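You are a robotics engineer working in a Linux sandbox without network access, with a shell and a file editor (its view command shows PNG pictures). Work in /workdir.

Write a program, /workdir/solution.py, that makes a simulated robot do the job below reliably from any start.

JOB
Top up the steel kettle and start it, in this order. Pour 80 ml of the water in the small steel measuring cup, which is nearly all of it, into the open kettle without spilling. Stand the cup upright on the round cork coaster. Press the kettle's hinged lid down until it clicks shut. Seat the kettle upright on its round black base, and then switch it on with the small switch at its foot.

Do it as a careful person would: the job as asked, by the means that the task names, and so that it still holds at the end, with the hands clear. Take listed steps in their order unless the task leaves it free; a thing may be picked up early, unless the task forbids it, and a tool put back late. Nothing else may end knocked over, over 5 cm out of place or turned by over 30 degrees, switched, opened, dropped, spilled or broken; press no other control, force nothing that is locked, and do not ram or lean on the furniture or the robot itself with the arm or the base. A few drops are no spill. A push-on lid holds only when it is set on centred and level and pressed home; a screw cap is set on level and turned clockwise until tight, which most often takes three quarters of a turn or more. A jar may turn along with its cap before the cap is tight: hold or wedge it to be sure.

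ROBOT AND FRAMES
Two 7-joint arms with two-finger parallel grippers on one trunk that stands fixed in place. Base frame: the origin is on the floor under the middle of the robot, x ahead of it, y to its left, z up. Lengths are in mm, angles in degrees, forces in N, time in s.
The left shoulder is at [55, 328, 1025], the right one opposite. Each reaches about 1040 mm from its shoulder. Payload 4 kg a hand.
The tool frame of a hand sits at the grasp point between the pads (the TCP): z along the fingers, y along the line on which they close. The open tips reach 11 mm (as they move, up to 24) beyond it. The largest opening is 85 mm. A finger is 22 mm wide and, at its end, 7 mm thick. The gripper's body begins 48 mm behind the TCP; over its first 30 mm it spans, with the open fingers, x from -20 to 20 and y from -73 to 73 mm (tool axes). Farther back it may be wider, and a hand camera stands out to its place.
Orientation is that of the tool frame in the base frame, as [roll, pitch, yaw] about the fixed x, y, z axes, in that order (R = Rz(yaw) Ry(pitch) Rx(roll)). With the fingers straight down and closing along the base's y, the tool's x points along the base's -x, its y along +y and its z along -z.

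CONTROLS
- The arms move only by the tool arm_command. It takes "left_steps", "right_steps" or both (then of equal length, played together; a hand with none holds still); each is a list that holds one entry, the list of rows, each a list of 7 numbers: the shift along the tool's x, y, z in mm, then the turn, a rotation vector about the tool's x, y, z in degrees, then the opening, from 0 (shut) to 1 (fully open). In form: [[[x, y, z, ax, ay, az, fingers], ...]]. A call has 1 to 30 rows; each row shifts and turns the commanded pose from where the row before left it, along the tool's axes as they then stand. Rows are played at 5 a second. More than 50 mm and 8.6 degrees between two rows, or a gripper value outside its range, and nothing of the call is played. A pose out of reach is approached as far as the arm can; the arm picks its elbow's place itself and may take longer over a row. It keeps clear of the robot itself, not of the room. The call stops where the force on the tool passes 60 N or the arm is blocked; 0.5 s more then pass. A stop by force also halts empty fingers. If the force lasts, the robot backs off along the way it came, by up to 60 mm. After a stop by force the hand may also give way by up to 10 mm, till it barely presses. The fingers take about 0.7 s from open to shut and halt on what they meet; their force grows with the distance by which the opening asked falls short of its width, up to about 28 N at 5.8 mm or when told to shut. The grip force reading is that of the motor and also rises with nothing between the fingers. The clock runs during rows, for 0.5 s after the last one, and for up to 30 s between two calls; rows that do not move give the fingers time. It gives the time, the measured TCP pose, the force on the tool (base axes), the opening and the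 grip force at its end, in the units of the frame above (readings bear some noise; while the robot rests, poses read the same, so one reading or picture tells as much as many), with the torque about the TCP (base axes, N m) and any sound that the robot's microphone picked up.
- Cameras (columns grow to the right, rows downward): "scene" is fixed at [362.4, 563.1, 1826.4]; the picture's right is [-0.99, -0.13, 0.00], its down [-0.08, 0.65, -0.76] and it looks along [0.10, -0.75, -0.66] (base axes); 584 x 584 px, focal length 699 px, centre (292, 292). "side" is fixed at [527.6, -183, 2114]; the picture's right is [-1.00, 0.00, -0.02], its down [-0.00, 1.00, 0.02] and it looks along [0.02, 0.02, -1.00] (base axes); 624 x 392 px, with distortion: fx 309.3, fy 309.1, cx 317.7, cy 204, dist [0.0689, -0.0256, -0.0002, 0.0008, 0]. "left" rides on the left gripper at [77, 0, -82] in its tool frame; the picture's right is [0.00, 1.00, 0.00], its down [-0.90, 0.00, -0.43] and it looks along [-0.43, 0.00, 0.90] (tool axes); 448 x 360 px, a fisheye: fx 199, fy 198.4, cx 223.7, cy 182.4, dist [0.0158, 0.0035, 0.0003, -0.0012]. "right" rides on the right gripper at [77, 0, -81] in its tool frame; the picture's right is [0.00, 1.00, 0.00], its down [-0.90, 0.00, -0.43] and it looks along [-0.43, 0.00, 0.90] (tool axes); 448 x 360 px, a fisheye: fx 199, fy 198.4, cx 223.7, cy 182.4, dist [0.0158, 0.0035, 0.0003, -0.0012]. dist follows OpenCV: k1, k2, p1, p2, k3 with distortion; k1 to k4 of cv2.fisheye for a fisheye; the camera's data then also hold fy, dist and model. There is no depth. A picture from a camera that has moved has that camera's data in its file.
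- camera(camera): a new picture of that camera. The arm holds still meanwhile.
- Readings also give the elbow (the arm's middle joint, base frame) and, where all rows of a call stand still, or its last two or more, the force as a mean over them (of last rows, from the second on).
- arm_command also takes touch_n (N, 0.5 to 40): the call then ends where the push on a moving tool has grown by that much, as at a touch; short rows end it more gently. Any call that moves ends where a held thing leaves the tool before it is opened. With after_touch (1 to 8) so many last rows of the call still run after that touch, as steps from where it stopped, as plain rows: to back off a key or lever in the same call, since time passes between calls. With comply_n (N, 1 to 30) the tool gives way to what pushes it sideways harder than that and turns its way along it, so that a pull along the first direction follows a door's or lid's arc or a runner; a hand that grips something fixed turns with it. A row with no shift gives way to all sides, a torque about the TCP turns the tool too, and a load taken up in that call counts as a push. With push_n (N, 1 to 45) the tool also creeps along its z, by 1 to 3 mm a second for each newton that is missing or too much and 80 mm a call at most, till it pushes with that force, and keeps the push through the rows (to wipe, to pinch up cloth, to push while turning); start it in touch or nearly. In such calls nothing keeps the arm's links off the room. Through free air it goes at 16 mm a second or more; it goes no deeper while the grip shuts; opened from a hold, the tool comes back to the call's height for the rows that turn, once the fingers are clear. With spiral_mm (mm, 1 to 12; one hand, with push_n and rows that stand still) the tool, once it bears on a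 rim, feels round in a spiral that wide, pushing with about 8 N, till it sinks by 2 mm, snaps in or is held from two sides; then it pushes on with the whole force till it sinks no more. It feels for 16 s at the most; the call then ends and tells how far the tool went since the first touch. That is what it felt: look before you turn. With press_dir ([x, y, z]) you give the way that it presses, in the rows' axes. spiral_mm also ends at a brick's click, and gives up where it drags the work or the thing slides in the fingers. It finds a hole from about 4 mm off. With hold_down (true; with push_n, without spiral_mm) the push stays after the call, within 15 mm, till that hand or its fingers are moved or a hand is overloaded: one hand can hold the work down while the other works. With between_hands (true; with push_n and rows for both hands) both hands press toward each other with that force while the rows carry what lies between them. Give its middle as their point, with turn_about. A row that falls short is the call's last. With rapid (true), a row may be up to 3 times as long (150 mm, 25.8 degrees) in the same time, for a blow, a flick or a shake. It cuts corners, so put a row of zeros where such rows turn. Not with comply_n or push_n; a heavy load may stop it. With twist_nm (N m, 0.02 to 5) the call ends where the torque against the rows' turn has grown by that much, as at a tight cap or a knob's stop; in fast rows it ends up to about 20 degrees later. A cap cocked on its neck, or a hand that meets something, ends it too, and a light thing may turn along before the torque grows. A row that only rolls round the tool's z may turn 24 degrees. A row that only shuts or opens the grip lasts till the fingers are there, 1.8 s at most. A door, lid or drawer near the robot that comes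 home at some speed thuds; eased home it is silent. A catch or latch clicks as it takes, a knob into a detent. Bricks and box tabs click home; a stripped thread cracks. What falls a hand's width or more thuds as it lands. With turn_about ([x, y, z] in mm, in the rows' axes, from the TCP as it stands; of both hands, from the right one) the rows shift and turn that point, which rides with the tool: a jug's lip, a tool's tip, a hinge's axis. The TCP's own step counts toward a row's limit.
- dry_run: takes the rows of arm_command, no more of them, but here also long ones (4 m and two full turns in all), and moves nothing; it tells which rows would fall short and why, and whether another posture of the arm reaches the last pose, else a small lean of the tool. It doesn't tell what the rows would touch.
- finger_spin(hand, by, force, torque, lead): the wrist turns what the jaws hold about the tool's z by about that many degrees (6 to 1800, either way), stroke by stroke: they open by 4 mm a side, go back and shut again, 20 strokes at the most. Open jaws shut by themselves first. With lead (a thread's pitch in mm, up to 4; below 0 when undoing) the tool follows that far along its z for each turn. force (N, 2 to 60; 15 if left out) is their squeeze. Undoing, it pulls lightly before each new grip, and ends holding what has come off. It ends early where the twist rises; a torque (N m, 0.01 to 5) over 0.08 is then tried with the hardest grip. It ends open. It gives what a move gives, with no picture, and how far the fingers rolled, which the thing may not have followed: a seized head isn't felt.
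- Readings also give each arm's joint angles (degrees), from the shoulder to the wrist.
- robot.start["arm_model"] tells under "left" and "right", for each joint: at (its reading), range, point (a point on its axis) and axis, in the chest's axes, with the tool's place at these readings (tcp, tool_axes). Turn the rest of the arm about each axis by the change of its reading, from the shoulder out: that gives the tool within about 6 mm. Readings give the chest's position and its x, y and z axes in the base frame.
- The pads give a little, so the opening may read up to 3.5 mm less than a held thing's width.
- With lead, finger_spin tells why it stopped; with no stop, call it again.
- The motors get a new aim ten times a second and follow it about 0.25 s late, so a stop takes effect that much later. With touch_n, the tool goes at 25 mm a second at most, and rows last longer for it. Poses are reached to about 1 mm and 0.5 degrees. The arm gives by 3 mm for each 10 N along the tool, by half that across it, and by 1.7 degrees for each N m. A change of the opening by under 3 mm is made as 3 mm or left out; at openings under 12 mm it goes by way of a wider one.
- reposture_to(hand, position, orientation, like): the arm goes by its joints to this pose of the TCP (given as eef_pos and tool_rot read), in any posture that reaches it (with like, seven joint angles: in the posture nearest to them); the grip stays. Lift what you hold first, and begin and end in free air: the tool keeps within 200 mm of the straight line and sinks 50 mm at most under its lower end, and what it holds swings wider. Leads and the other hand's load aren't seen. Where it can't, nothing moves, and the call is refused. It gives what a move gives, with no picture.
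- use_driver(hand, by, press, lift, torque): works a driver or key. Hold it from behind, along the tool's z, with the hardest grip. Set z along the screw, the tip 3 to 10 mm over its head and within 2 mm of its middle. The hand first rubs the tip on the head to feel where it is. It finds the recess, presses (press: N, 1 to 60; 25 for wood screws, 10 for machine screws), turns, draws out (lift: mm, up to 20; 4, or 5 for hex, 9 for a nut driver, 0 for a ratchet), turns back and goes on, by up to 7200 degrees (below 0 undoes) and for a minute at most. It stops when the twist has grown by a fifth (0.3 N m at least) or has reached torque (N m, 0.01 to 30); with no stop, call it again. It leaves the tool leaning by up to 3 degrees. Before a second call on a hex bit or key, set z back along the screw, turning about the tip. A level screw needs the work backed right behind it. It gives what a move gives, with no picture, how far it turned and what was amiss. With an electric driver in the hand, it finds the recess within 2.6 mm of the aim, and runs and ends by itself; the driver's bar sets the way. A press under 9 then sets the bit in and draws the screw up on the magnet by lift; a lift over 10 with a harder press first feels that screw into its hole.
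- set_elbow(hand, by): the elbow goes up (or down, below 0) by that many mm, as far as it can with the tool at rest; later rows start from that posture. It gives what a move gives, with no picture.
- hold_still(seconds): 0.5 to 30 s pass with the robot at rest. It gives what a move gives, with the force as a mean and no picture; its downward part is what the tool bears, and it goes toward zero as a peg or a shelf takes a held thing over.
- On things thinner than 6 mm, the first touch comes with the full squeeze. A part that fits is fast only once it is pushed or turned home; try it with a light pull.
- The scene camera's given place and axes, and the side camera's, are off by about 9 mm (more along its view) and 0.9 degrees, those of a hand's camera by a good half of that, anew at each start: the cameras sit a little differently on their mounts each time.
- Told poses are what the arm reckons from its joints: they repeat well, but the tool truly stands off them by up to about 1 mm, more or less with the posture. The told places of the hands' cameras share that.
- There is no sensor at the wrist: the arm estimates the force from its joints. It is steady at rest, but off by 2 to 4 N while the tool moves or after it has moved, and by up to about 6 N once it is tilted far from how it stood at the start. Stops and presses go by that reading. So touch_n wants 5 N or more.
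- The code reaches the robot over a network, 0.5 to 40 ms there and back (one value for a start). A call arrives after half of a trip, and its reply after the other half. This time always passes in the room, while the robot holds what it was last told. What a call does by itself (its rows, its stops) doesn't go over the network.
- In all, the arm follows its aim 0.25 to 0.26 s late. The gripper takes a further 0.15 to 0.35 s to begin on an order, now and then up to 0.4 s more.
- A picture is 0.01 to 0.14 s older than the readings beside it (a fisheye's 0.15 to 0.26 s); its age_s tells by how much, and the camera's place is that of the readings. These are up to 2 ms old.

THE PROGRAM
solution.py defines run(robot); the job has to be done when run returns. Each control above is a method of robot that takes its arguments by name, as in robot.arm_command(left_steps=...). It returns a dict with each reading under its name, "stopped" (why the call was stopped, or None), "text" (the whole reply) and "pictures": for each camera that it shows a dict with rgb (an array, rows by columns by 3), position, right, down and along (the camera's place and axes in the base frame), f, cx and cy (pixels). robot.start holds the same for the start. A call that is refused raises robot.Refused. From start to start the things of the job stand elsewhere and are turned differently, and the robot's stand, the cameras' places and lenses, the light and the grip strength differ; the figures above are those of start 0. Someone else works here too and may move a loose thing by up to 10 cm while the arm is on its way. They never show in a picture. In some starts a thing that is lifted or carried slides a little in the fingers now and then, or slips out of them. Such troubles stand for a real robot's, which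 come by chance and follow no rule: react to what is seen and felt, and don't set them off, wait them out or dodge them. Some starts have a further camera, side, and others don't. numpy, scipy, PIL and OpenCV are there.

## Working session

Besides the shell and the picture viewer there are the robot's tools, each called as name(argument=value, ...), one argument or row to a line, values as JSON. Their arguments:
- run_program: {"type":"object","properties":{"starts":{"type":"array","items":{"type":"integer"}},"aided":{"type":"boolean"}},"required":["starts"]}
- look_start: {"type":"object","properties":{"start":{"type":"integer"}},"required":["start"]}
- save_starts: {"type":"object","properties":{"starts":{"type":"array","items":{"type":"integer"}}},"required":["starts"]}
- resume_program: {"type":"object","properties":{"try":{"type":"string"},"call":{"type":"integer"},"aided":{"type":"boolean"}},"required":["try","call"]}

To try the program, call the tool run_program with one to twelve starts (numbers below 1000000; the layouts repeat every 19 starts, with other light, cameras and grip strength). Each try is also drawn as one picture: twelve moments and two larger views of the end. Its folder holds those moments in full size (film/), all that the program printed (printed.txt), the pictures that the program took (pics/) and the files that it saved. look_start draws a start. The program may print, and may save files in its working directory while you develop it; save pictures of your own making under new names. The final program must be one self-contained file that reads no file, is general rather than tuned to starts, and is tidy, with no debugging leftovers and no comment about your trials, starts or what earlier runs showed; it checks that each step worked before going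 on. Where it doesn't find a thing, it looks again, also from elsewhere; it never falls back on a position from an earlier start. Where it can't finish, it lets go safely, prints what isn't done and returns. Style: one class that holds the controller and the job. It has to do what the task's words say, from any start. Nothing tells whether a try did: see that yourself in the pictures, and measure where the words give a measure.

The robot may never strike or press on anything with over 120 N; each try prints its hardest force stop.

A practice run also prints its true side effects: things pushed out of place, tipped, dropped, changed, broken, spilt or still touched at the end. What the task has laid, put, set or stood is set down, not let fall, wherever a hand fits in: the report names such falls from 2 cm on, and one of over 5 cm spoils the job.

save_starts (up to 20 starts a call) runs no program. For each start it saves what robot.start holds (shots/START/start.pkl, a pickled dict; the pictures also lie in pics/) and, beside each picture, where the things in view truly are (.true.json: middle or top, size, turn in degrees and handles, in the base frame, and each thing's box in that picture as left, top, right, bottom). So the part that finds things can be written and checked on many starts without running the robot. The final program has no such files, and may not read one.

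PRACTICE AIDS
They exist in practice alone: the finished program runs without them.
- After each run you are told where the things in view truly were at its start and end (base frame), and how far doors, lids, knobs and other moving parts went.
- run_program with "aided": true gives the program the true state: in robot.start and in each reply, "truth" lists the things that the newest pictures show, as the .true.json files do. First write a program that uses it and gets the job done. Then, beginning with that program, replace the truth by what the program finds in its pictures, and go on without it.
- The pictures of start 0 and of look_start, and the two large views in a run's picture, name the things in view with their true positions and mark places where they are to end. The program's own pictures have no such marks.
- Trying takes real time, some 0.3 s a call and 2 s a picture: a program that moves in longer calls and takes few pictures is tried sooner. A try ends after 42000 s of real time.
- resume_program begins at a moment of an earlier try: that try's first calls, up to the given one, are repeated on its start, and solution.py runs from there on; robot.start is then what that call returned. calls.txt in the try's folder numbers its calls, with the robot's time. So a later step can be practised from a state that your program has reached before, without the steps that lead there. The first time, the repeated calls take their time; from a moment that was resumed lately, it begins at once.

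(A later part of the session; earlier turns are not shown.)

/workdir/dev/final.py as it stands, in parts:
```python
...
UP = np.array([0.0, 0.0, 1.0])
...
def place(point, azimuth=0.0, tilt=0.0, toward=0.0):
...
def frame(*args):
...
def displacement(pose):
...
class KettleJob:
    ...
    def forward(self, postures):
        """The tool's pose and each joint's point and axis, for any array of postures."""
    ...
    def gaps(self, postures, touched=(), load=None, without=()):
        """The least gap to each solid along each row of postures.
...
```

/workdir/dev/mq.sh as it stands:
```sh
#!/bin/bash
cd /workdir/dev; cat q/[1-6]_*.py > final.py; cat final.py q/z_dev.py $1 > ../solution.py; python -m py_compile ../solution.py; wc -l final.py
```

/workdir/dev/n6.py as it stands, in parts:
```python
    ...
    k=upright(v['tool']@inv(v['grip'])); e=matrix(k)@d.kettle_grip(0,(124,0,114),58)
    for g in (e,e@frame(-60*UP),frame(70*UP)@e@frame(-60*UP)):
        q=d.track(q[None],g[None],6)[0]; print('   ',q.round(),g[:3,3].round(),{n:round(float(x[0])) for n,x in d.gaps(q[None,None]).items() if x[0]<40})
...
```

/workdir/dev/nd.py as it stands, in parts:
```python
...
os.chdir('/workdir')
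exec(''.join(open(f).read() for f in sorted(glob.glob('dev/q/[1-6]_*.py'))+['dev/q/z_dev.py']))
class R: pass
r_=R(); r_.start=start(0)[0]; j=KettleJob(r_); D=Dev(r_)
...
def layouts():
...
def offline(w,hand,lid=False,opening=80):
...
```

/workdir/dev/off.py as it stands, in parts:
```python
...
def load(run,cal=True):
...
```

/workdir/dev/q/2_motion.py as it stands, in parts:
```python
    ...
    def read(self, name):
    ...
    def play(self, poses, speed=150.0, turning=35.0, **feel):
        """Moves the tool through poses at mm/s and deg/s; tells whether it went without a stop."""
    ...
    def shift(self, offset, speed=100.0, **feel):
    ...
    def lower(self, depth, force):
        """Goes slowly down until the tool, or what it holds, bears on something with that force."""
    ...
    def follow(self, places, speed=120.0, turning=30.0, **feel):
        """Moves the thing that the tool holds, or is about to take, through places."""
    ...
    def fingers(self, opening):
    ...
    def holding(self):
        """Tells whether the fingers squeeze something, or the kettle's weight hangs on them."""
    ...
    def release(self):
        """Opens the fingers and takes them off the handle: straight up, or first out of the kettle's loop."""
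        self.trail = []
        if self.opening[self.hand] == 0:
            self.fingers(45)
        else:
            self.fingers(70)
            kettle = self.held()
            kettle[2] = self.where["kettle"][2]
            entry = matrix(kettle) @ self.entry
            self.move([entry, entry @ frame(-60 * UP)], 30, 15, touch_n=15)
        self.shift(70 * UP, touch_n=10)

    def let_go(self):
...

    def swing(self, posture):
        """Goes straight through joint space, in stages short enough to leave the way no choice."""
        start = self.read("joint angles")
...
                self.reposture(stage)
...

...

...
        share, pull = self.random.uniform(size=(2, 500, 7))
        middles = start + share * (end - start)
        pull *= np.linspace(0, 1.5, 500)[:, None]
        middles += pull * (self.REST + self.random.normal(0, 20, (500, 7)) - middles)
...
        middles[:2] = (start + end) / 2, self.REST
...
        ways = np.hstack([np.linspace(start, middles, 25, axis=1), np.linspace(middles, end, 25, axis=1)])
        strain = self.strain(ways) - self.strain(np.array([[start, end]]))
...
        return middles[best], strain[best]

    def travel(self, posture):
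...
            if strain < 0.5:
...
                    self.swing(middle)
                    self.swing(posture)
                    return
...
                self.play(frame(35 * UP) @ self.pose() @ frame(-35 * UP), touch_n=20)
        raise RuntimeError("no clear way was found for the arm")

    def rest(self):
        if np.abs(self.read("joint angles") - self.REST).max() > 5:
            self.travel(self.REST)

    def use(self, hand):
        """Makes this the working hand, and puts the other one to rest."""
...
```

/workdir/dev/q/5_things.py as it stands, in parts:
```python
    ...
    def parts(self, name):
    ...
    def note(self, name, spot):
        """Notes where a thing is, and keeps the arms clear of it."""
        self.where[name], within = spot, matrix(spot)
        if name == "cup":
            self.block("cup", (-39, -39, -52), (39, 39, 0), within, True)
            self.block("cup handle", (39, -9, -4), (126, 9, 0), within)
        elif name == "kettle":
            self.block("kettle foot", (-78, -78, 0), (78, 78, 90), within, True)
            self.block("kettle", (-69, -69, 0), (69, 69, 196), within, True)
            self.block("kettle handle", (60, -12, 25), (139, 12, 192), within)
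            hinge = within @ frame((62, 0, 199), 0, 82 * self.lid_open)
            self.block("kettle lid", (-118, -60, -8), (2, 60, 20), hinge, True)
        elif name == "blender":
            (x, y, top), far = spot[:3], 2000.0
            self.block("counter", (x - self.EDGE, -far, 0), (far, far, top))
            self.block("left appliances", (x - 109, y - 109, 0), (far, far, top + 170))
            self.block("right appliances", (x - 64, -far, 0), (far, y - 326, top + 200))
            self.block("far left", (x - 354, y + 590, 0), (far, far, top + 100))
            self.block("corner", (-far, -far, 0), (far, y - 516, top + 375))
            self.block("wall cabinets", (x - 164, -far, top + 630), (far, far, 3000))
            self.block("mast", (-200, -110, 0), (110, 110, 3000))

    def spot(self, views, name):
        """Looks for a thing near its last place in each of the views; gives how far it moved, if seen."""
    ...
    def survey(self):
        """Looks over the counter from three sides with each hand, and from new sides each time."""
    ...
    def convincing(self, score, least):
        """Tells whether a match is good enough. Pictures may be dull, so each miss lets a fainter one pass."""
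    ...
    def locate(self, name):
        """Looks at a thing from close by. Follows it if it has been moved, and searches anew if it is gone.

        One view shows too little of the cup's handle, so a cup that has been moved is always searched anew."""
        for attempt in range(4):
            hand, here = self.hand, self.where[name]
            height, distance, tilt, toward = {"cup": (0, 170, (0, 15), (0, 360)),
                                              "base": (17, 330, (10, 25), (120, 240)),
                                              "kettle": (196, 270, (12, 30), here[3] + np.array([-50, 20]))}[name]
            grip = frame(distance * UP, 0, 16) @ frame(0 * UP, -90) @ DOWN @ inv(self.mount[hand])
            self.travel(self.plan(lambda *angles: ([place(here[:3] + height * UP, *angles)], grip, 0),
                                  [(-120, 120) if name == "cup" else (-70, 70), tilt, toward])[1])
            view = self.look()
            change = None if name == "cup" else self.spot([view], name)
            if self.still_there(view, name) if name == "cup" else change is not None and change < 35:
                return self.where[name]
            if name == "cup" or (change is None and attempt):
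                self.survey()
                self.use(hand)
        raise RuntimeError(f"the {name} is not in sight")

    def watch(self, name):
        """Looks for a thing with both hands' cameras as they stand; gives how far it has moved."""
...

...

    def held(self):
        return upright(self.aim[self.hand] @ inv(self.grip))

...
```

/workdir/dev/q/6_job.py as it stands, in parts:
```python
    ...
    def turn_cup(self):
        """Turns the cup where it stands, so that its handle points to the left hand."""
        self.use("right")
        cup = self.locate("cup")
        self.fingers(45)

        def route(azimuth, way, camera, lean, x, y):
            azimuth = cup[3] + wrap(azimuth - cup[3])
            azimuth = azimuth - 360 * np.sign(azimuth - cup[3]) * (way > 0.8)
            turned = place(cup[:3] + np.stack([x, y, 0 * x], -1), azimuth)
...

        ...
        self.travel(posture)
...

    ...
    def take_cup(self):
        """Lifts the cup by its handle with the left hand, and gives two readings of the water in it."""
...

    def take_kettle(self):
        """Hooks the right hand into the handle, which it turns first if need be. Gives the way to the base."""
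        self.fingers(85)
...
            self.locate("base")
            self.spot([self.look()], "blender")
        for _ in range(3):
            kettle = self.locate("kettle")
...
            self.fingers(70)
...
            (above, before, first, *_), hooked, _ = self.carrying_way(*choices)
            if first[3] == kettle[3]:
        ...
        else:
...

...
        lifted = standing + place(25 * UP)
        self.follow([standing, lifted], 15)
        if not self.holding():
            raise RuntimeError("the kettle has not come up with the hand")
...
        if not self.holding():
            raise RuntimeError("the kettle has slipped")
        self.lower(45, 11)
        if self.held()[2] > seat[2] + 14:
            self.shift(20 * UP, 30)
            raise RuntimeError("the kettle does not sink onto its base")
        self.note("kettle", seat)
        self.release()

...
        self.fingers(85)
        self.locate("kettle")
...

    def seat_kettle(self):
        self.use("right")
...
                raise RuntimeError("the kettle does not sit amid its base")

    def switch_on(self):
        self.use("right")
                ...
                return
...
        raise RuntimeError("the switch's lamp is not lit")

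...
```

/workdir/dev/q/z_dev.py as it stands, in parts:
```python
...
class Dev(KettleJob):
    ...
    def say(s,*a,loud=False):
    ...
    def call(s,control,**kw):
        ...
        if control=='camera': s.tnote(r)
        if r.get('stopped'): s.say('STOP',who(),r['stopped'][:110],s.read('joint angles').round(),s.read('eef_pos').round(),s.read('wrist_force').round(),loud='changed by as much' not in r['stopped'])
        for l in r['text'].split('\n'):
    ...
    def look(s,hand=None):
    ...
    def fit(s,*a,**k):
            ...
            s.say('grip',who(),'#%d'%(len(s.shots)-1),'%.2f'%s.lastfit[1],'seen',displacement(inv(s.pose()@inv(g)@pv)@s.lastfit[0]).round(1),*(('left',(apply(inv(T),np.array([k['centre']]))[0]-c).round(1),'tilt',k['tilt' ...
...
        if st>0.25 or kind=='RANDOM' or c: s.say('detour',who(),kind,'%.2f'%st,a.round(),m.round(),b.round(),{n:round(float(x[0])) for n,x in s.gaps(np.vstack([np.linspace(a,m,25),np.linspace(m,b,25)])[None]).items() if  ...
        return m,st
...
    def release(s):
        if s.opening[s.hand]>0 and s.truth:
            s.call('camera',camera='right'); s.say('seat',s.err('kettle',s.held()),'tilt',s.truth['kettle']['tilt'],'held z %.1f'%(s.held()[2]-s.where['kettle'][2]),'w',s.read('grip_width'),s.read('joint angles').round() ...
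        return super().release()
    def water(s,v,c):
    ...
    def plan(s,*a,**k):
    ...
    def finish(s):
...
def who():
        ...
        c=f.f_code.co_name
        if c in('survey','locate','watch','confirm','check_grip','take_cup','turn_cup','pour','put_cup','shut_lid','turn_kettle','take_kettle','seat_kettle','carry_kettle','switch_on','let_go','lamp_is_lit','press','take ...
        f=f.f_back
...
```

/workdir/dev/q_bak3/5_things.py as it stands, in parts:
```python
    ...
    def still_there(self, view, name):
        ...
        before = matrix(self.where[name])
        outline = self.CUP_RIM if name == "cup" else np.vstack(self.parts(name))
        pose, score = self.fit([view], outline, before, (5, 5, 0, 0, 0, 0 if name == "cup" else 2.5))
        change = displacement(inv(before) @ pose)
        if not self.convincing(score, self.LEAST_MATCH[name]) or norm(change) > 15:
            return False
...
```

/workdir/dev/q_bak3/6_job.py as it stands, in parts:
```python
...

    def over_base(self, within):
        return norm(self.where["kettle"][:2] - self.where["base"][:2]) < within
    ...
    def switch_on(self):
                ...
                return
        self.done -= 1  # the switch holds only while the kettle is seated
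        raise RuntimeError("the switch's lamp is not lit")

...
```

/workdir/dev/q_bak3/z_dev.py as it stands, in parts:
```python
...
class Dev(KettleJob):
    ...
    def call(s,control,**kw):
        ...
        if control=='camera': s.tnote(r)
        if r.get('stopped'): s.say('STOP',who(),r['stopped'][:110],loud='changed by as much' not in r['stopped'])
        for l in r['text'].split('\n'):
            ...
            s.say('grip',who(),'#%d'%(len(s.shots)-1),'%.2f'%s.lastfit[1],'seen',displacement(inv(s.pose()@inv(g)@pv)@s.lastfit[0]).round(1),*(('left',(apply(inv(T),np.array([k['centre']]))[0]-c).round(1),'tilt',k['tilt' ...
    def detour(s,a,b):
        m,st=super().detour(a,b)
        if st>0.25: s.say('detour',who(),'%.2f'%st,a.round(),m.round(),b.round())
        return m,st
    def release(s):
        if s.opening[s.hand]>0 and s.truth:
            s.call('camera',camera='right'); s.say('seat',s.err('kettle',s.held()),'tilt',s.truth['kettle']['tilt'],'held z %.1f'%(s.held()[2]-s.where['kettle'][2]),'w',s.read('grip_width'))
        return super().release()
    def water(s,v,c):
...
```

```bash
cd /workdir; cat > dev/n10.py <<'E'
exec(open('/workdir/dev/nd.py').read())
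j.hand='right'; n=0
for f in sorted(glob.glob('runs/044*/R.pkl')):
    R=pickle.load(open(f,'rb')); print(f,len(R),R[0][4])
    for kind,a,q,r,txt in R:
        e=None if r is None else np.abs(r-q).max()
        if e is None or e>8 or kind!='new':
            P,pts,_=j.forward(np.linspace(a,q,21)); P=P[:,:3,3]; L=P[-1]-P[0]; t=np.clip((P-P[0])@L/(L@L),0,1)
            print(kind,a.round().astype(int),'->',q.round().astype(int),'REF' if r is None else (r-q).round().astype(int),P[-1].round(),'dev %.0f sink %.0f'%(norm(P-P[0]-t[:,None]*L,axis=1).max(),min(P[0,2],P[-1,2])-P[:,2].min()))
E
python dev/n10.py
```

```text
runs/044_start77/R.pkl 84 time_s: 25.4
left_eef_pos: [328.0, 328.5, 1292.7]
left_tool_rot: [-179.9, -44.1, -0.1]
left_wrist_force: [-0.8, 0.7, -0.2]
left_ft_torque: [0.2, -0.01, -0.09]
left_grip_width: 85.2
left_finger_force: 
new [10 -8  4 53 28 78  5] -> [ -2 -38  26  50  36  34 -17] [-22   8  20   0 -66  -1  36] [ -28. -651. 1830.] dev 89 sink 0
new [-24 -30  46  50 -30  33  19] -> [-30 -44  22  50  -2  13 -10] [ -7   2   9   0 -40   3  28] [-191. -407. 1911.] dev 17 sink 0
new [  11  -31   52   80 -105   37   34] -> [  10  -45   50   58 -100    6   68] [-11  10  19   0  -7  16 -19] [-142. -754. 1824.] dev 32 sink 0
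new [ 49 -18  32  61   5  44 -10] -> [ 39 -41  50  53  39   1 -37] [-15  25  53   0  23 -35 -85] [  90. -805. 1839.] dev 94 sink 0
newstop [ -22  -11   41   59   -8   40 -120] -> [  -5  -42   35   75   43   85 -140] [ -1  13   3 -10 -17 -19  12] [ -13. -719. 1378.] dev 17 sink 0
newstop [ -34    6   54   50  -37   98 -137] -> [ -50   -2   50   50    5   77 -125] [ 15   3  -4   1 -17   5 -12] [ -56. -804. 1471.] dev 39 sink 0
newstop [ -35    2   46   51  -12   82 -137] -> [ -49   -9   31   50   30   54 -150] [ 17   6   7   9 -28  15   2] [ -33. -797. 1652.] dev 36 sink 0
new [ -51  -19   13   50  -19   14 -148] -> [ -29    1   42   71   27   38 -128] [-3  5 -7 -7  4  9 -2] [ 192. -919. 1460.] dev 71 sink 0
new [ -32    6   35   64   30   47 -130] -> [ -41    1   14   50   12   87 -150] [15  0 16  0  0  0  0] [ 273. -742. 1415.] dev 9 sink 0
new [ -10    2   16   51   64   86 -109] -> [  -2   -3   43   76  100   41 -104] REF [ 263. -845. 1626.] dev 29 sink 0
same [ -10    2   16   51   64   86 -109] -> [  -2   -3   43   76  100   41 -104] REF [ 263. -845. 1626.] dev 29 sink 0
jitter [ -10    2   16   51   64   86 -109] -> [  -3   -4   44   74  100   42 -100] REF [ 221. -844. 1649.] dev 19 sink 0
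half [ -10    2   16   51   64   86 -109] -> [  -6    0   30   63   82   64 -107] [-9  0 -9  0  0  0  0] [ 242. -800. 1615.] dev 4 sink 0
newstop [ 20 -18  29  58  13  62 -18] -> [ 36 -45  32  50  54 100  14] [ -1   8   1  -3 -13  -4   8] [ 101. -763. 1444.] dev 36 sink 0
newstop [ 32 -43  26  74  77  75   8] -> [  2 -18  40  71 100 103  -4] [ 13  -7  -6  -3 -20 -26   4] [-112. -703. 1543.] dev 57 sink 16
newstop [ 15 -25  34  68  80  77   1] -> [ 12 -45  50  58  36  71 -27] [  1  18 -11   3  27  -3  21] [ -18. -837. 1470.] dev 15 sink 0
new [ 48  -9  -6  77   9  52 -24] -> [ 20  -2 -11  65  17  57  14] [8 0 8 0 0 0 0] [ 552. -124. 1443.] dev 16 sink 0
new [ 10  -8 -25  79 -31  41  44] -> [-19 -41  -2  56   5   7  79] [-98  60 140   1 138  53 -29] [ -16. -285. 1933.] dev 202 sink 0
newstop [-117   19  138   57  143   60   51] -> [-50   3  50  67  95   8  23] [ -4  -5  -1  -2 -10  -1  15] [ -59. -919. 1671.] dev 406 sink 0
new [-48 -23   3  77  36  -1  28] -> [-50 -28 -12  91  43   1 -12] [  0   0   0   0 -24   0  24] [ 385. -517. 1664.] dev 6 sink 0
new [ -35  -24   21   79  -97 -100  -15] -> [ -50    7   -8   68  -43 -100  -31] REF [  93. -658. 1720.] dev 49 sink 0
same [ -35  -24   21   79  -97 -100  -15] -> [ -50    7   -8   68  -43 -100  -31] REF [  93. -658. 1720.] dev 49 sink 0
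jitter [ -35  -24   21   79  -97 -100  -15] -> [ -52    9  -11   68  -41 -102  -32] REF [ 110. -664. 1711.] dev 53 sink 0
half [ -35  -24   21   79  -97 -100  -15] -> [ -42   -8    7   73  -70 -100  -23] [ 3  0  2  0  0 -1  1] [ -76. -625. 1640.] dev 14 sink 0
runs/044_start78/R.pkl 103 time_s: 26.2
left_eef_pos: [328.3, 328.6, 1292.7]
left_tool_rot: [-179.7, -44.1, -0.2]
left_wrist_force: [-0.6, -1.5, -0.9]
left_ft_torque: [0.21, -0.44, -0.32]
left_grip_width: 85.2
left_finger_force
new [  0 -33   0  97   0  72   0] -> [-18 -45 -26 118  41  32  44] [ 28   9   1   0  26  22 -24] [ 366. -316. 1367.] dev 41 sink 0
new [ 41 -23  16 106  98  26  87] -> [ 50 -40   5 108 100  64  60] [-51   1  -5   0 -23 -43   2] [ 369. -442. 1546.] dev 15 sink 0
new [-22 -13  31  50 100 -60  93] -> [ -5 -42  15  74  46 -10  63] REF [  52. -444. 1879.] dev 80 sink 0
same [-22 -13  31  50 100 -60  93] -> [ -5 -42  15  74  46 -10  63] REF [  52. -444. 1879.] dev 80 sink 0
jitter [-22 -13  31  50 100 -60  93] -> [ -6 -44  14  70  43 -16  64] REF [ -34. -394. 1906.] dev 80 sink 0
half [-22 -13  31  50 100 -60  93] -> [-14 -28  23  62  73 -35  78] [0 0 0 0 0 0 0] [ 158. -384. 1912.] dev 24 sink 0
new [-10  -5  23  71 101 -80 117] -> [-18 -18  41  88  80 -33  87] REF [ 341. -694. 1635.] dev 66 sink 0
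same [-10  -5  23  71 101 -80 117] -> [-18 -18  41  88  80 -33  87] REF [ 341. -694. 1635.] dev 66 sink 0
jitter [-10  -5  23  71 101 -80 117] -> [-17 -17  45  89  81 -34  87] REF [ 335. -712. 1616.] dev 69 sink 0
half [-10  -5  23  71 101 -80 117] -> [-14 -11  32  80  90 -56 102] [-1  0 -1  0  0 -1 -1] [ 475. -475. 1628.] dev 16 sink 0
new [ -5 -29  13  53  82 -50  72] -> [-15 -45  19  57  42 -34  97] [-22   8  21   1 -13 -13 -28] [-228. -277. 1921.] dev 22 sink 0
new [-16 -22 -29  84 -82 -40  74] -> [-19 -45 -20 101 -49 -13 112] [ 16   4  -2   0 -15 -14  25] [ 272. -236. 1691.] dev 29 sink 0
new [ -9  -3  -5  65 -37 -23  75] -> [ 20   1  12  50 -18 -58  26] [-21   1 -22   0   0   0   1] [ 287. -377. 1942.] dev 25 sink 0
new [-24 -31 -20  50 -60 -91  79] -> [ -3 -45   7  50 -74 -45  77] [ 20   2 -23  -1  28 -17  12] [-285. -561. 1841.] dev 13 sink 0
new [  22  -28  -21   50  -13 -100    0] -> [  4 -41 -26  78 -33 -87  12] REF [-199. -378. 1788.] dev 19 sink 0
same [  22  -28  -21   50  -13 -100    0] -> [  4 -41 -26  78 -33 -87  12] REF [-199. -378. 1788.] dev 19 sink 0
jitter [  22  -28  -21   50  -13 -100    0] -> [  0 -42 -29  78 -31 -86  12] REF [-203. -336. 1790.] dev 22 sink 0
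half [  22  -28  -21   50  -13 -100    0] -> [ 13 -35 -24  64 -23 -93   6] [ 0  0  0  0 -1  0  0] [-242. -456. 1784.] dev 5 sink 0
new [  15  -29   17   85  -14 -100  -41] -> [   1    3  -12  109   24 -100  -76] REF [ 385. -126. 1606.] dev 85 sink 0
same [  15  -29   17   85  -14 -100  -41] -> [   1    3  -12  109   24 -100  -76] REF [ 385. -126. 1606.] dev 85 sink 0
jitter [  15  -29   17   85  -14 -100  -41] -> [  -2    6  -10  107   23 -102  -80] REF [ 419. -167. 1606.] dev 85 sink 0
half [  15  -29   17   85  -14 -100  -41] -> [   8  -13    2   97    5 -100  -58] REF [ 189. -293. 1765.] dev 23 sink 0
newstop [ 20 -37  27  45 -71 -93  -5] -> [  49  -42   50   50  -66 -100  -53] [-29   5 -24  -7  -6   7  49] [ -98. -923. 1453.] dev 14 sink 0
new [   8  -18   14   50 -100 -100   22] -> [  28  -24   32   78  -69 -100   74] REF [  71. -740. 1579.] dev 14 sink 0
same [   8  -18   14   50 -100 -100   22] -> [  28  -24   32   78  -69 -100   74] REF [  71. -740. 1579.] dev 14 sink 0
jitter [   8  -18   14   50 -100 -100   22] -> [  28  -22   32   76  -64 -100   77] REF [  56. -727. 1611.] dev 15 sink 2
half [   8  -18   14   50 -100 -100   22] -> [  18  -21   23   64  -84 -100   48] [-2  0 -1  0 -1  1  0] [  63. -713. 1582.] dev 2 sink 0
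new [ 16 -21  22  64 -86 -99  48] -> [  -2    0   43   75  -64 -100   96] REF [  22. -680. 1642.] dev 16 sink 0
same [ 16 -21  22  64 -86 -99  48] -> [  -2    0   43   75  -64 -100   96] REF [  22. -680. 1642.] dev 16 sink 0
jitter [ 16 -21  22  64 -86 -99  48] -> [  -4    0   41   77  -67 -103   96] REF [  26. -676. 1618.] dev 14 sink 0
half [ 16 -21  22  64 -86 -99  48] -> [   7  -11   33   69  -75 -100   72] [-1  0 -1  0 -1  0  0] [  28. -704. 1608.] dev 4 sink 0
new [  4  -4  12  96 -98 -50 115] -> [ 23 -33  36 101 -51 -11 111] [ -8   3  -1   0  26   4 -30] [ 412. -614. 1571.] dev 33 sink 0
newstop [ -6 -24   8 121 -56  -9  64] -> [ -8 -45  32 105 -76 -54  13] [-53  24 -22   6  17  47 -29] [ -38. -789. 1485.] dev 106 sink 0
new [-40 -22  -2 111 -18  19 -13] -> [-21 -45 -14  87  20  21  -6] [ 51  12  -9   0  71  40 -39] [ 265. -292. 1689.] dev 58 sink 0
newstop [ 14 -45   4  90  82  92  14] -> [-13 -23  33  91  98  51  36] [-1  6 -6 -6 -9  8  1] [  49. -821. 1557.] dev 23 sink 0
newstop [-53  -8  42  51  79  80  44] -> [-44   8  27  50  24  95  90] [  0  -7  14  -6  27  -3 -10] [ 112. -792. 1365.] dev 67 sink 0
new [-44   1  41  44  51  92  80] -> [-50  12  48  50  23  52  50] REF [ -31. -937. 1523.] dev 4 sink 0
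same [-44   1  41  44  51  92  80] -> [-50  12  48  50  23  52  50] REF [ -31. -937. 1523.] dev 4 sink 0
jitterstop [-44   1  41  44  51  92  80] -> [-50  11  49  50  21  50  49] [ 4 -9 -6 -7 26 38 27] [ -33. -935. 1535.] dev 6 sink 0
newstop [-45   2  43  43  47  89  76] -> [-50   9  46  64   1  54 109] [  6  -8  -5 -19  48  34 -34] [  36. -934. 1374.] dev 13 sink 0
newstop [-27 -16  39  61  79  40  70] -> [-27 -28  36  88 100  61  30] [  1   2  -2 -10  -8   0  13] [-185. -755. 1554.] dev 13 sink 0
```

```bash
cd /workdir; cp -r dev/q dev/q_bak3; python - <<'E'
def sub(f,a,b):
    p='dev/q/'+f; s=open(p).read(); assert s.count(a)==1,(f,a,s.count(a)); open(p,'w').write(s.replace(a,b))
def between(f,a,b,new):
    p='dev/q/'+f; s=open(p).read(); i=s.index(a); k=s.index(b,i); open(p,'w').write(s[:i]+new+s[k:])
between('2_motion.py','    def swing(self','    def rest(self','''    def swing(self, posture):
        """Goes straight through joint space, in stages short enough to leave the way no choice."""
        start = self.read("joint angles")
        for stage in np.linspace(start, posture, int(np.abs(posture - start).max() / 60) + 2)[1:-1]:
            with suppress(self.robot.Refused):
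                self.reposture(stage)
        self.reposture(posture)

    def detour(self, start, end, chance):
        """A posture to pass between two others, and how much more strained that way is than its ends.

        The straight way is liked best, then the way by the rest, then any with the hand over the counter."""
        share, pull = self.random.uniform(size=(2, 500, 7))
        middles = start + share * (end - start)
        pull *= np.linspace(0, 1.5, 500)[:, None]
        middles += pull * (self.REST + self.random.normal(0, 20, (500, 7)) - middles)
        middles[:, 1] = np.maximum(middles[:, 1], self.REST[1])
        middles[:2] = (start + end) / 2, self.REST
        astray = (np.abs(self.forward(middles)[0][:, :3, 3] - (550, 0, 1180)) > (330, 600, 250)).any(1)
        ways = np.hstack([np.linspace(start, middles, 25, axis=1), np.linspace(middles, end, 25, axis=1)])
        strain = self.strain(ways) - self.strain(np.array([[start, end]]))
        length = np.abs(np.diff(ways, axis=1)).max(2).sum(1)
        dislike = np.r_[0, 0.05, np.full(498, 0.25)] + 0.5 * astray + self.random.uniform(0, chance, 500)
        best = np.argmin(np.where(strain < 0.5, strain + length / 500 + dislike, np.inf))
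        return middles[best], strain[best]

    def travel(self, posture):
        """Takes the empty hand to a posture. It tries other ways if one is refused, and draws back if none is clear."""
        for attempt in range(6):
            middle, strain = self.detour(self.read("joint angles"), posture, 0.2 * attempt)
            if strain < 0.5:
                with suppress(self.robot.Refused):
                    self.swing(middle)
                    self.swing(posture)
                    return
            elif self.read("eef_pos")[2] < self.COUNTER + 400:
                self.play(frame(35 * UP) @ self.pose() @ frame(-35 * UP), touch_n=20)
        raise RuntimeError("no clear way was found for the arm")

''')
sub('5_things.py','''        outline = self.CUP_RIM if name == "cup" else np.vstack(self.parts(name))
        pose, score = self.fit([view], outline, before, (5, 5, 0, 0, 0, 0 if name == "cup" else 2.5))
        change = displacement(inv(before) @ pose)
        if not self.convincing(score, self.LEAST_MATCH[name]) or norm(change) > 15:''','''        if name == "cup":
            outline, turn, least = self.CUP_RIM, 0, 0.14
        else:
            outline, turn, least = np.vstack(self.parts(name)), 2.5, self.LEAST_MATCH[name]
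        pose, score = self.fit([view], outline, before, (5, 5, 0, 0, 0, turn))
        change = displacement(inv(before) @ pose)
        if not self.convincing(score, least) or norm(change) > 15:''')
sub('5_things.py','''    def held(self):''','''    def near(self, name, other, within):
        return norm(self.where[name][:2] - self.where[other][:2]) < within

    def held(self):''')
sub('6_job.py','''            self.survey()
            self.take_cup()
''','''            self.survey()
            if self.near("cup", "coaster", 14):
                return
            self.take_cup()
''')
sub('6_job.py','''        cup = self.locate("cup")
        self.spot([self.look("right")], "coaster")
        if norm(cup[:2] - self.where["coaster"][:2]) > 14:
''','''        self.locate("cup")
        self.spot([self.look("right")], "coaster")
        if not self.near("cup", "coaster", 14):
''')
between('6_job.py','    def over_base(self','            (above, before, first','''    def take_kettle(self):
        """Hooks the right hand into the handle, which it turns first if need be. Gives the way to the base."""
        self.fingers(85)
        if not self.near("kettle", "base", 130):
            self.locate("base")
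            self.spot([self.look()], "blender")
        for _ in range(3):
            kettle = self.locate("kettle")
            ranges, load = [(210, 305), (-1, 20), (208, 232), (0, 1), (35, 180), (80, 200)], self.KETTLE_POINTS
            if self.near("kettle", "base", 60):
                ranges[4:], load = [(35, 36), (0, 1)], None
            self.fingers(70)
            choices, posture = self.plan(self.carrying_way, ranges, ("counter",), load, "kettle")
''')
between('6_job.py','    def seat_kettle(self','    def switch_on(self','''    def carry_kettle(self):
        standing, raised, ahead, *onward, seat = self.take_kettle()
        lifted = standing + place(25 * UP)
        self.follow([standing, lifted], 15)
        if not self.holding():
            raise RuntimeError("the kettle has not come up with the hand")
        self.follow([lifted, raised, ahead], 60, 20)
        if not self.near("kettle", "base", 130) and (self.spot([self.look("left")], "base") or 0) > 25:
            raise RuntimeError("the base has been moved")
        self.follow([ahead] + onward, 60, 20)
        if not self.holding():
            raise RuntimeError("the kettle has slipped")
        self.lower(45, 11)
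        if self.held()[2] > seat[2] + 14:
            self.shift(20 * UP, 30)
            raise RuntimeError("the kettle does not sink onto its base")
        self.note("kettle", seat)
        self.release()

    def seated(self):
        self.fingers(85)
        self.locate("kettle")
        return self.near("kettle", "base", 10)

    def seat_kettle(self):
        self.use("right")
        if not (self.near("kettle", "base", 60) and self.seated()):
            self.carry_kettle()
            if not self.seated():
                raise RuntimeError("the kettle does not sit amid its base")

''')
sub('6_job.py','''        self.done -= 1  # the switch holds only while the kettle is seated
''','''        self.done -= 1  # the switch holds only while the kettle sits right, so that is seated anew
        self.carry_kettle()
''')
sub('z_dev.py','''    def detour(s,a,b):
        m,st=super().detour(a,b)
        if st>0.25: s.say('detour',who(),'%.2f'%st,a.round(),m.round(),b.round())
        return m,st
''','''    def detour(s,a,b,c):
        m,st=super().detour(a,b,c); kind='direct' if np.allclose(m,(a+b)/2) else 'rest' if np.allclose(m,s.REST) else 'RANDOM'
        if st>0.25 or kind=='RANDOM' or c: s.say('detour',who(),kind,'%.2f'%st,a.round(),m.round(),b.round(),{n:round(float(x[0])) for n,x in s.gaps(np.vstack([np.linspace(a,m,25),np.linspace(m,b,25)])[None]).items() if x[0]<20})
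        return m,st
    def reposture(s,q):
        a=s.read('joint angles')
        try: super().reposture(q)
        except s.robot.Refused: s.say('REFUSED',who(),a.round(),q.round(),s.forward(q)[0][:3,3].round(),loud=True); raise
        e=s.read('joint angles')-q
        if np.abs(e).max()>12: s.say('stray',who(),q.round(),e.round())
''')
sub('z_dev.py',"r['stopped'][:110],loud","r['stopped'][:110],s.read('joint angles').round(),s.read('eef_pos').round(),s.read('wrist_force').round(),loud")
sub('z_dev.py',"'seat_kettle',","'seat_kettle','carry_kettle',")
sub('z_dev.py',"'w',s.read('grip_width'))\n        return super().release()","'w',s.read('grip_width'),s.read('joint angles').round(),s.read('wrist_force').round())\n        return super().release()")
sub('z_dev.py','>9000:','>4000:')
E
cat > dev/x22.py <<'E'

class Bench(Dev):
    again=True
    def pour(s):
        if s.near('cup','kettle',270): s.take_cup()
    def put_cup(s):
        if s.trail: super().put_cup()
    def seat_kettle(s):
        super().seat_kettle()
        if s.again: s.again=False; s.say('AGAIN'); s.carry_kettle(); s.say('seated',s.seated())
def run(robot):
    d=Bench(robot); d.ATTEMPTS=4
    try: d.run()
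    except KeyboardInterrupt: pass
    finally: d.finish()
E
dev/mq.sh x22.py; awk 'length>120{print FILENAME": "FNR": "length}' dev/final.py; sed -i 's/KettleJob.detour(d,q,end)/KettleJob.detour(d,q,end,0)/; s/,.037_start57.)/)/' dev/n6.py; python dev/n6.py | grep -E "via|stage"; python - <<'E'
exec(open('/workdir/dev/nd.py').read())
L=layouts()
for n in (2,5,0):
    w=dict(L[n]); w['kettle']=place(w['base'][:3]+16*UP,216); w['cup']=place(w['coaster'][:3]+57*UP,110)
    d=offline(w,'right',opening=70)
    d.plan(d.carrying_way,[(210,305),(-1,20),(208,232),(0,1),(35,36),(0,1)],("counter",),None,"kettle"); print(d.log[-1])
E
```

```text
1131 final.py
  via [ -0. -27.  -8. 116. -36.  -4.   1.] end [-5. 12.  1. 69.  2. 60. -1.] 0.23
     stage [ 12.   5.   1. 110. -58. -39.   3.] [ 664. -374. 1308.] dev 25 sink 0
     stage [ -0. -27.  -8. 116. -36.  -4.   1.] [ 488. -262. 1426.] dev 28 sink 0
     stage [ -3.  -8.  -4.  92. -17.  28.  -0.] [ 601. -274. 1356.] dev 19 sink 0
     stage [-5. 12.  1. 69.  2. 60. -1.] [ 649. -397. 1248.] dev 14 sink 0
  via [ 52.   4.  14. 102. -36. -22.   5.] end [-0. 11.  2. 70.  1. 60.  3.] 0.40
     stage [ 32.  22.  -3. 101. -56. -59.   8.] [ 712. -151. 1274.] dev 27 sink 0
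     stage [ 52.   4.  14. 102. -36. -22.   5.] [ 596.   13. 1371.] dev 23 sink 0
     stage [ 26.   7.   8.  86. -18.  19.   4.] [ 673.  -93. 1311.] dev 18 sink 0
     stage [-0. 11.  2. 70.  1. 60.  3.] [ 648. -357. 1248.] dev 22 sink 0
  via [  0.  10. -23. 100. -66. -73.  -2.] end [-2.  4.  0. 78.  1. 58. -4.] 0.27
     stage [  0.  10. -23. 100. -66. -73.  -2.] [ 623. -412. 1401.] dev 21 sink 0
     stage [ -1.   8. -15.  92. -44. -29.  -3.] [ 719. -281. 1440.] dev 16 sink 0
     stage [ -2.   6.  -8.  85. -22.  15.  -3.] [ 710. -236. 1357.] dev 26 sink 0
     stage [-2.  4.  0. 78.  1. 58. -4.] [ 600. -356. 1248.] dev 19 sink 0
  via [  2.  10. -18. 100. -69. -72.   2.] end [-3.  4.  1. 78. -0. 58.  1.] 0.31
     stage [  2.  10. -18. 100. -69. -72.   2.] [ 617. -438. 1391.] dev 21 sink 0
     stage [  0.   8. -12.  93. -46. -28.   1.] [ 718. -306. 1436.] dev 17 sink 0
     stage [ -1.   6.  -6.  85. -23.  15.   1.] [ 709. -249. 1357.] dev 26 sink 0
     stage [-3.  4.  1. 78. -0. 58.  1.] [ 597. -358. 1248.] dev 19 sink 0
   0.0 plan  0.60 [220.  -1. 216.   1.  35.   1.] {'left appliances': 9}
   0.0 plan  0.59 [225.  -1. 216.   1.  36.   1.] {'left appliances': 9}
   0.0 plan  0.61 [230.  -1. 216.   0.  35.   1.] {'left appliances': 9, 'right appliances': 25}
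```

```bash
cd /workdir; cat >> dev/n6.py <<'E'
    for nm,mm in (('direct',(q+end)/2),('rest',d.REST),('via',m)):
        W=np.vstack([np.linspace(q,mm,25),np.linspace(mm,end,25)])[None]; print('  GAP',nm,'%.2f'%(d.strain(W)-d.strain(np.array([[q,end]])))[0],{n:round(float(x[0])) for n,x in d.gaps(W).items() if x[0]<35})
E
python dev/n6.py | grep GAP
```

```text
  GAP direct 16.37 {'kettle': -22, 'kettle handle': 0, 'kettle lid': -26, 'left appliances': -4}
  GAP rest 2.64 {'kettle': 6, 'kettle handle': 15, 'kettle lid': -5, 'left appliances': 13}
  GAP via 0.23 {'kettle': 17, 'kettle handle': 19, 'kettle lid': 11, 'left appliances': 18}
  GAP direct 17.47 {'kettle': -18, 'kettle handle': -5, 'kettle lid': -27, 'left appliances': -6}
  GAP rest 1.16 {'kettle': 17, 'kettle handle': 12, 'kettle lid': 1, 'left appliances': 10}
  GAP via 0.40 {'kettle': 17, 'kettle handle': 25, 'kettle lid': 8, 'left appliances': 15}
  GAP direct 17.46 {'kettle': -27, 'kettle handle': -1, 'kettle lid': -26, 'left appliances': -3}
  GAP rest 4.26 {'kettle': 2, 'kettle handle': 13, 'kettle lid': -10, 'left appliances': 19}
  GAP via 0.27 {'kettle': 18, 'kettle handle': 15, 'kettle lid': 18, 'left appliances': 28}
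  GAP direct 17.11 {'kettle': -27, 'kettle handle': 4, 'kettle lid': -26, 'left appliances': -2}
  GAP rest 4.60 {'kettle': 2, 'kettle handle': 17, 'kettle lid': -11, 'left appliances': 20}
  GAP via 0.31 {'kettle': 21, 'kettle handle': 16, 'kettle lid': 21, 'left appliances': 29}
```

```bash
cd /workdir; for h in 160 210; do sed "s/frame(70\*UP)@e/frame($h*UP)@e/" dev/n6.py > /tmp/n6_$h.py; python /tmp/n6_$h.py | grep -E "GAP (direct|rest)|^    \[" | awk 'NR%5==3||NR%5==4||NR%5==0' > /tmp/o$h & done; wait; cat /tmp/o160; echo; cat /tmp/o210
```

```text
    [ 25.  28.  10.  98. -82. -72.  20.] [ 665. -442. 1213.] {}
  GAP direct 0.01 {}
  GAP rest 0.01 {}
    [ 10.  33. -22.  93. -78. -93.  24.] [ 660. -391. 1207.] {}
  GAP direct 0.01 {}
  GAP rest 0.13 {'wall cabinets': 24}
    [  5.  25. -27. 108. -76. -90.  18.] [ 613. -400. 1207.] {}
  GAP direct 0.02 {}
  GAP rest 0.01 {}
    [ 11.  24. -22. 108. -79. -90.  18.] [ 605. -390. 1207.] {}
  GAP direct 0.02 {}
  GAP rest 0.01 {}

    [ 25.  24.  10.  94. -85. -71.  29.] [ 665. -442. 1263.] {}
  GAP direct 0.00 {}
  GAP rest 0.13 {'wall cabinets': 24}
    [ 10.  29. -23.  89. -79. -92.  32.] [ 660. -391. 1257.] {}
  GAP direct 0.00 {}
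  GAP rest 0.81 {'wall cabinets': 2}
    [  4.  20. -28. 104. -77. -88.  27.] [ 613. -400. 1257.] {}
  GAP direct 0.00 {}
  GAP rest 0.14 {'wall cabinets': 23}
    [ 10.  20. -22. 104. -80. -88.  26.] [ 605. -390. 1257.] {}
  GAP direct 0.00 {}
  GAP rest 0.18 {'wall cabinets': 20}
```

```bash
cd /workdir; python - <<'E'
def sub(f,a,b):
    p='dev/q/'+f; s=open(p).read(); assert s.count(a)==1,(f,a,s.count(a)); open(p,'w').write(s.replace(a,b))
sub('2_motion.py','''            self.fingers(45)
        else:
''','''            self.fingers(45)
            self.shift(70 * UP, touch_n=10)
        else:
''')
sub('2_motion.py','''30, 15, touch_n=15)
        self.shift(70 * UP, touch_n=10)
''','''30, 15, touch_n=15)
            self.shift(160 * UP, touch_n=15)
''')
E
dev/mq.sh x22.py
```

```text
1132 final.py
```

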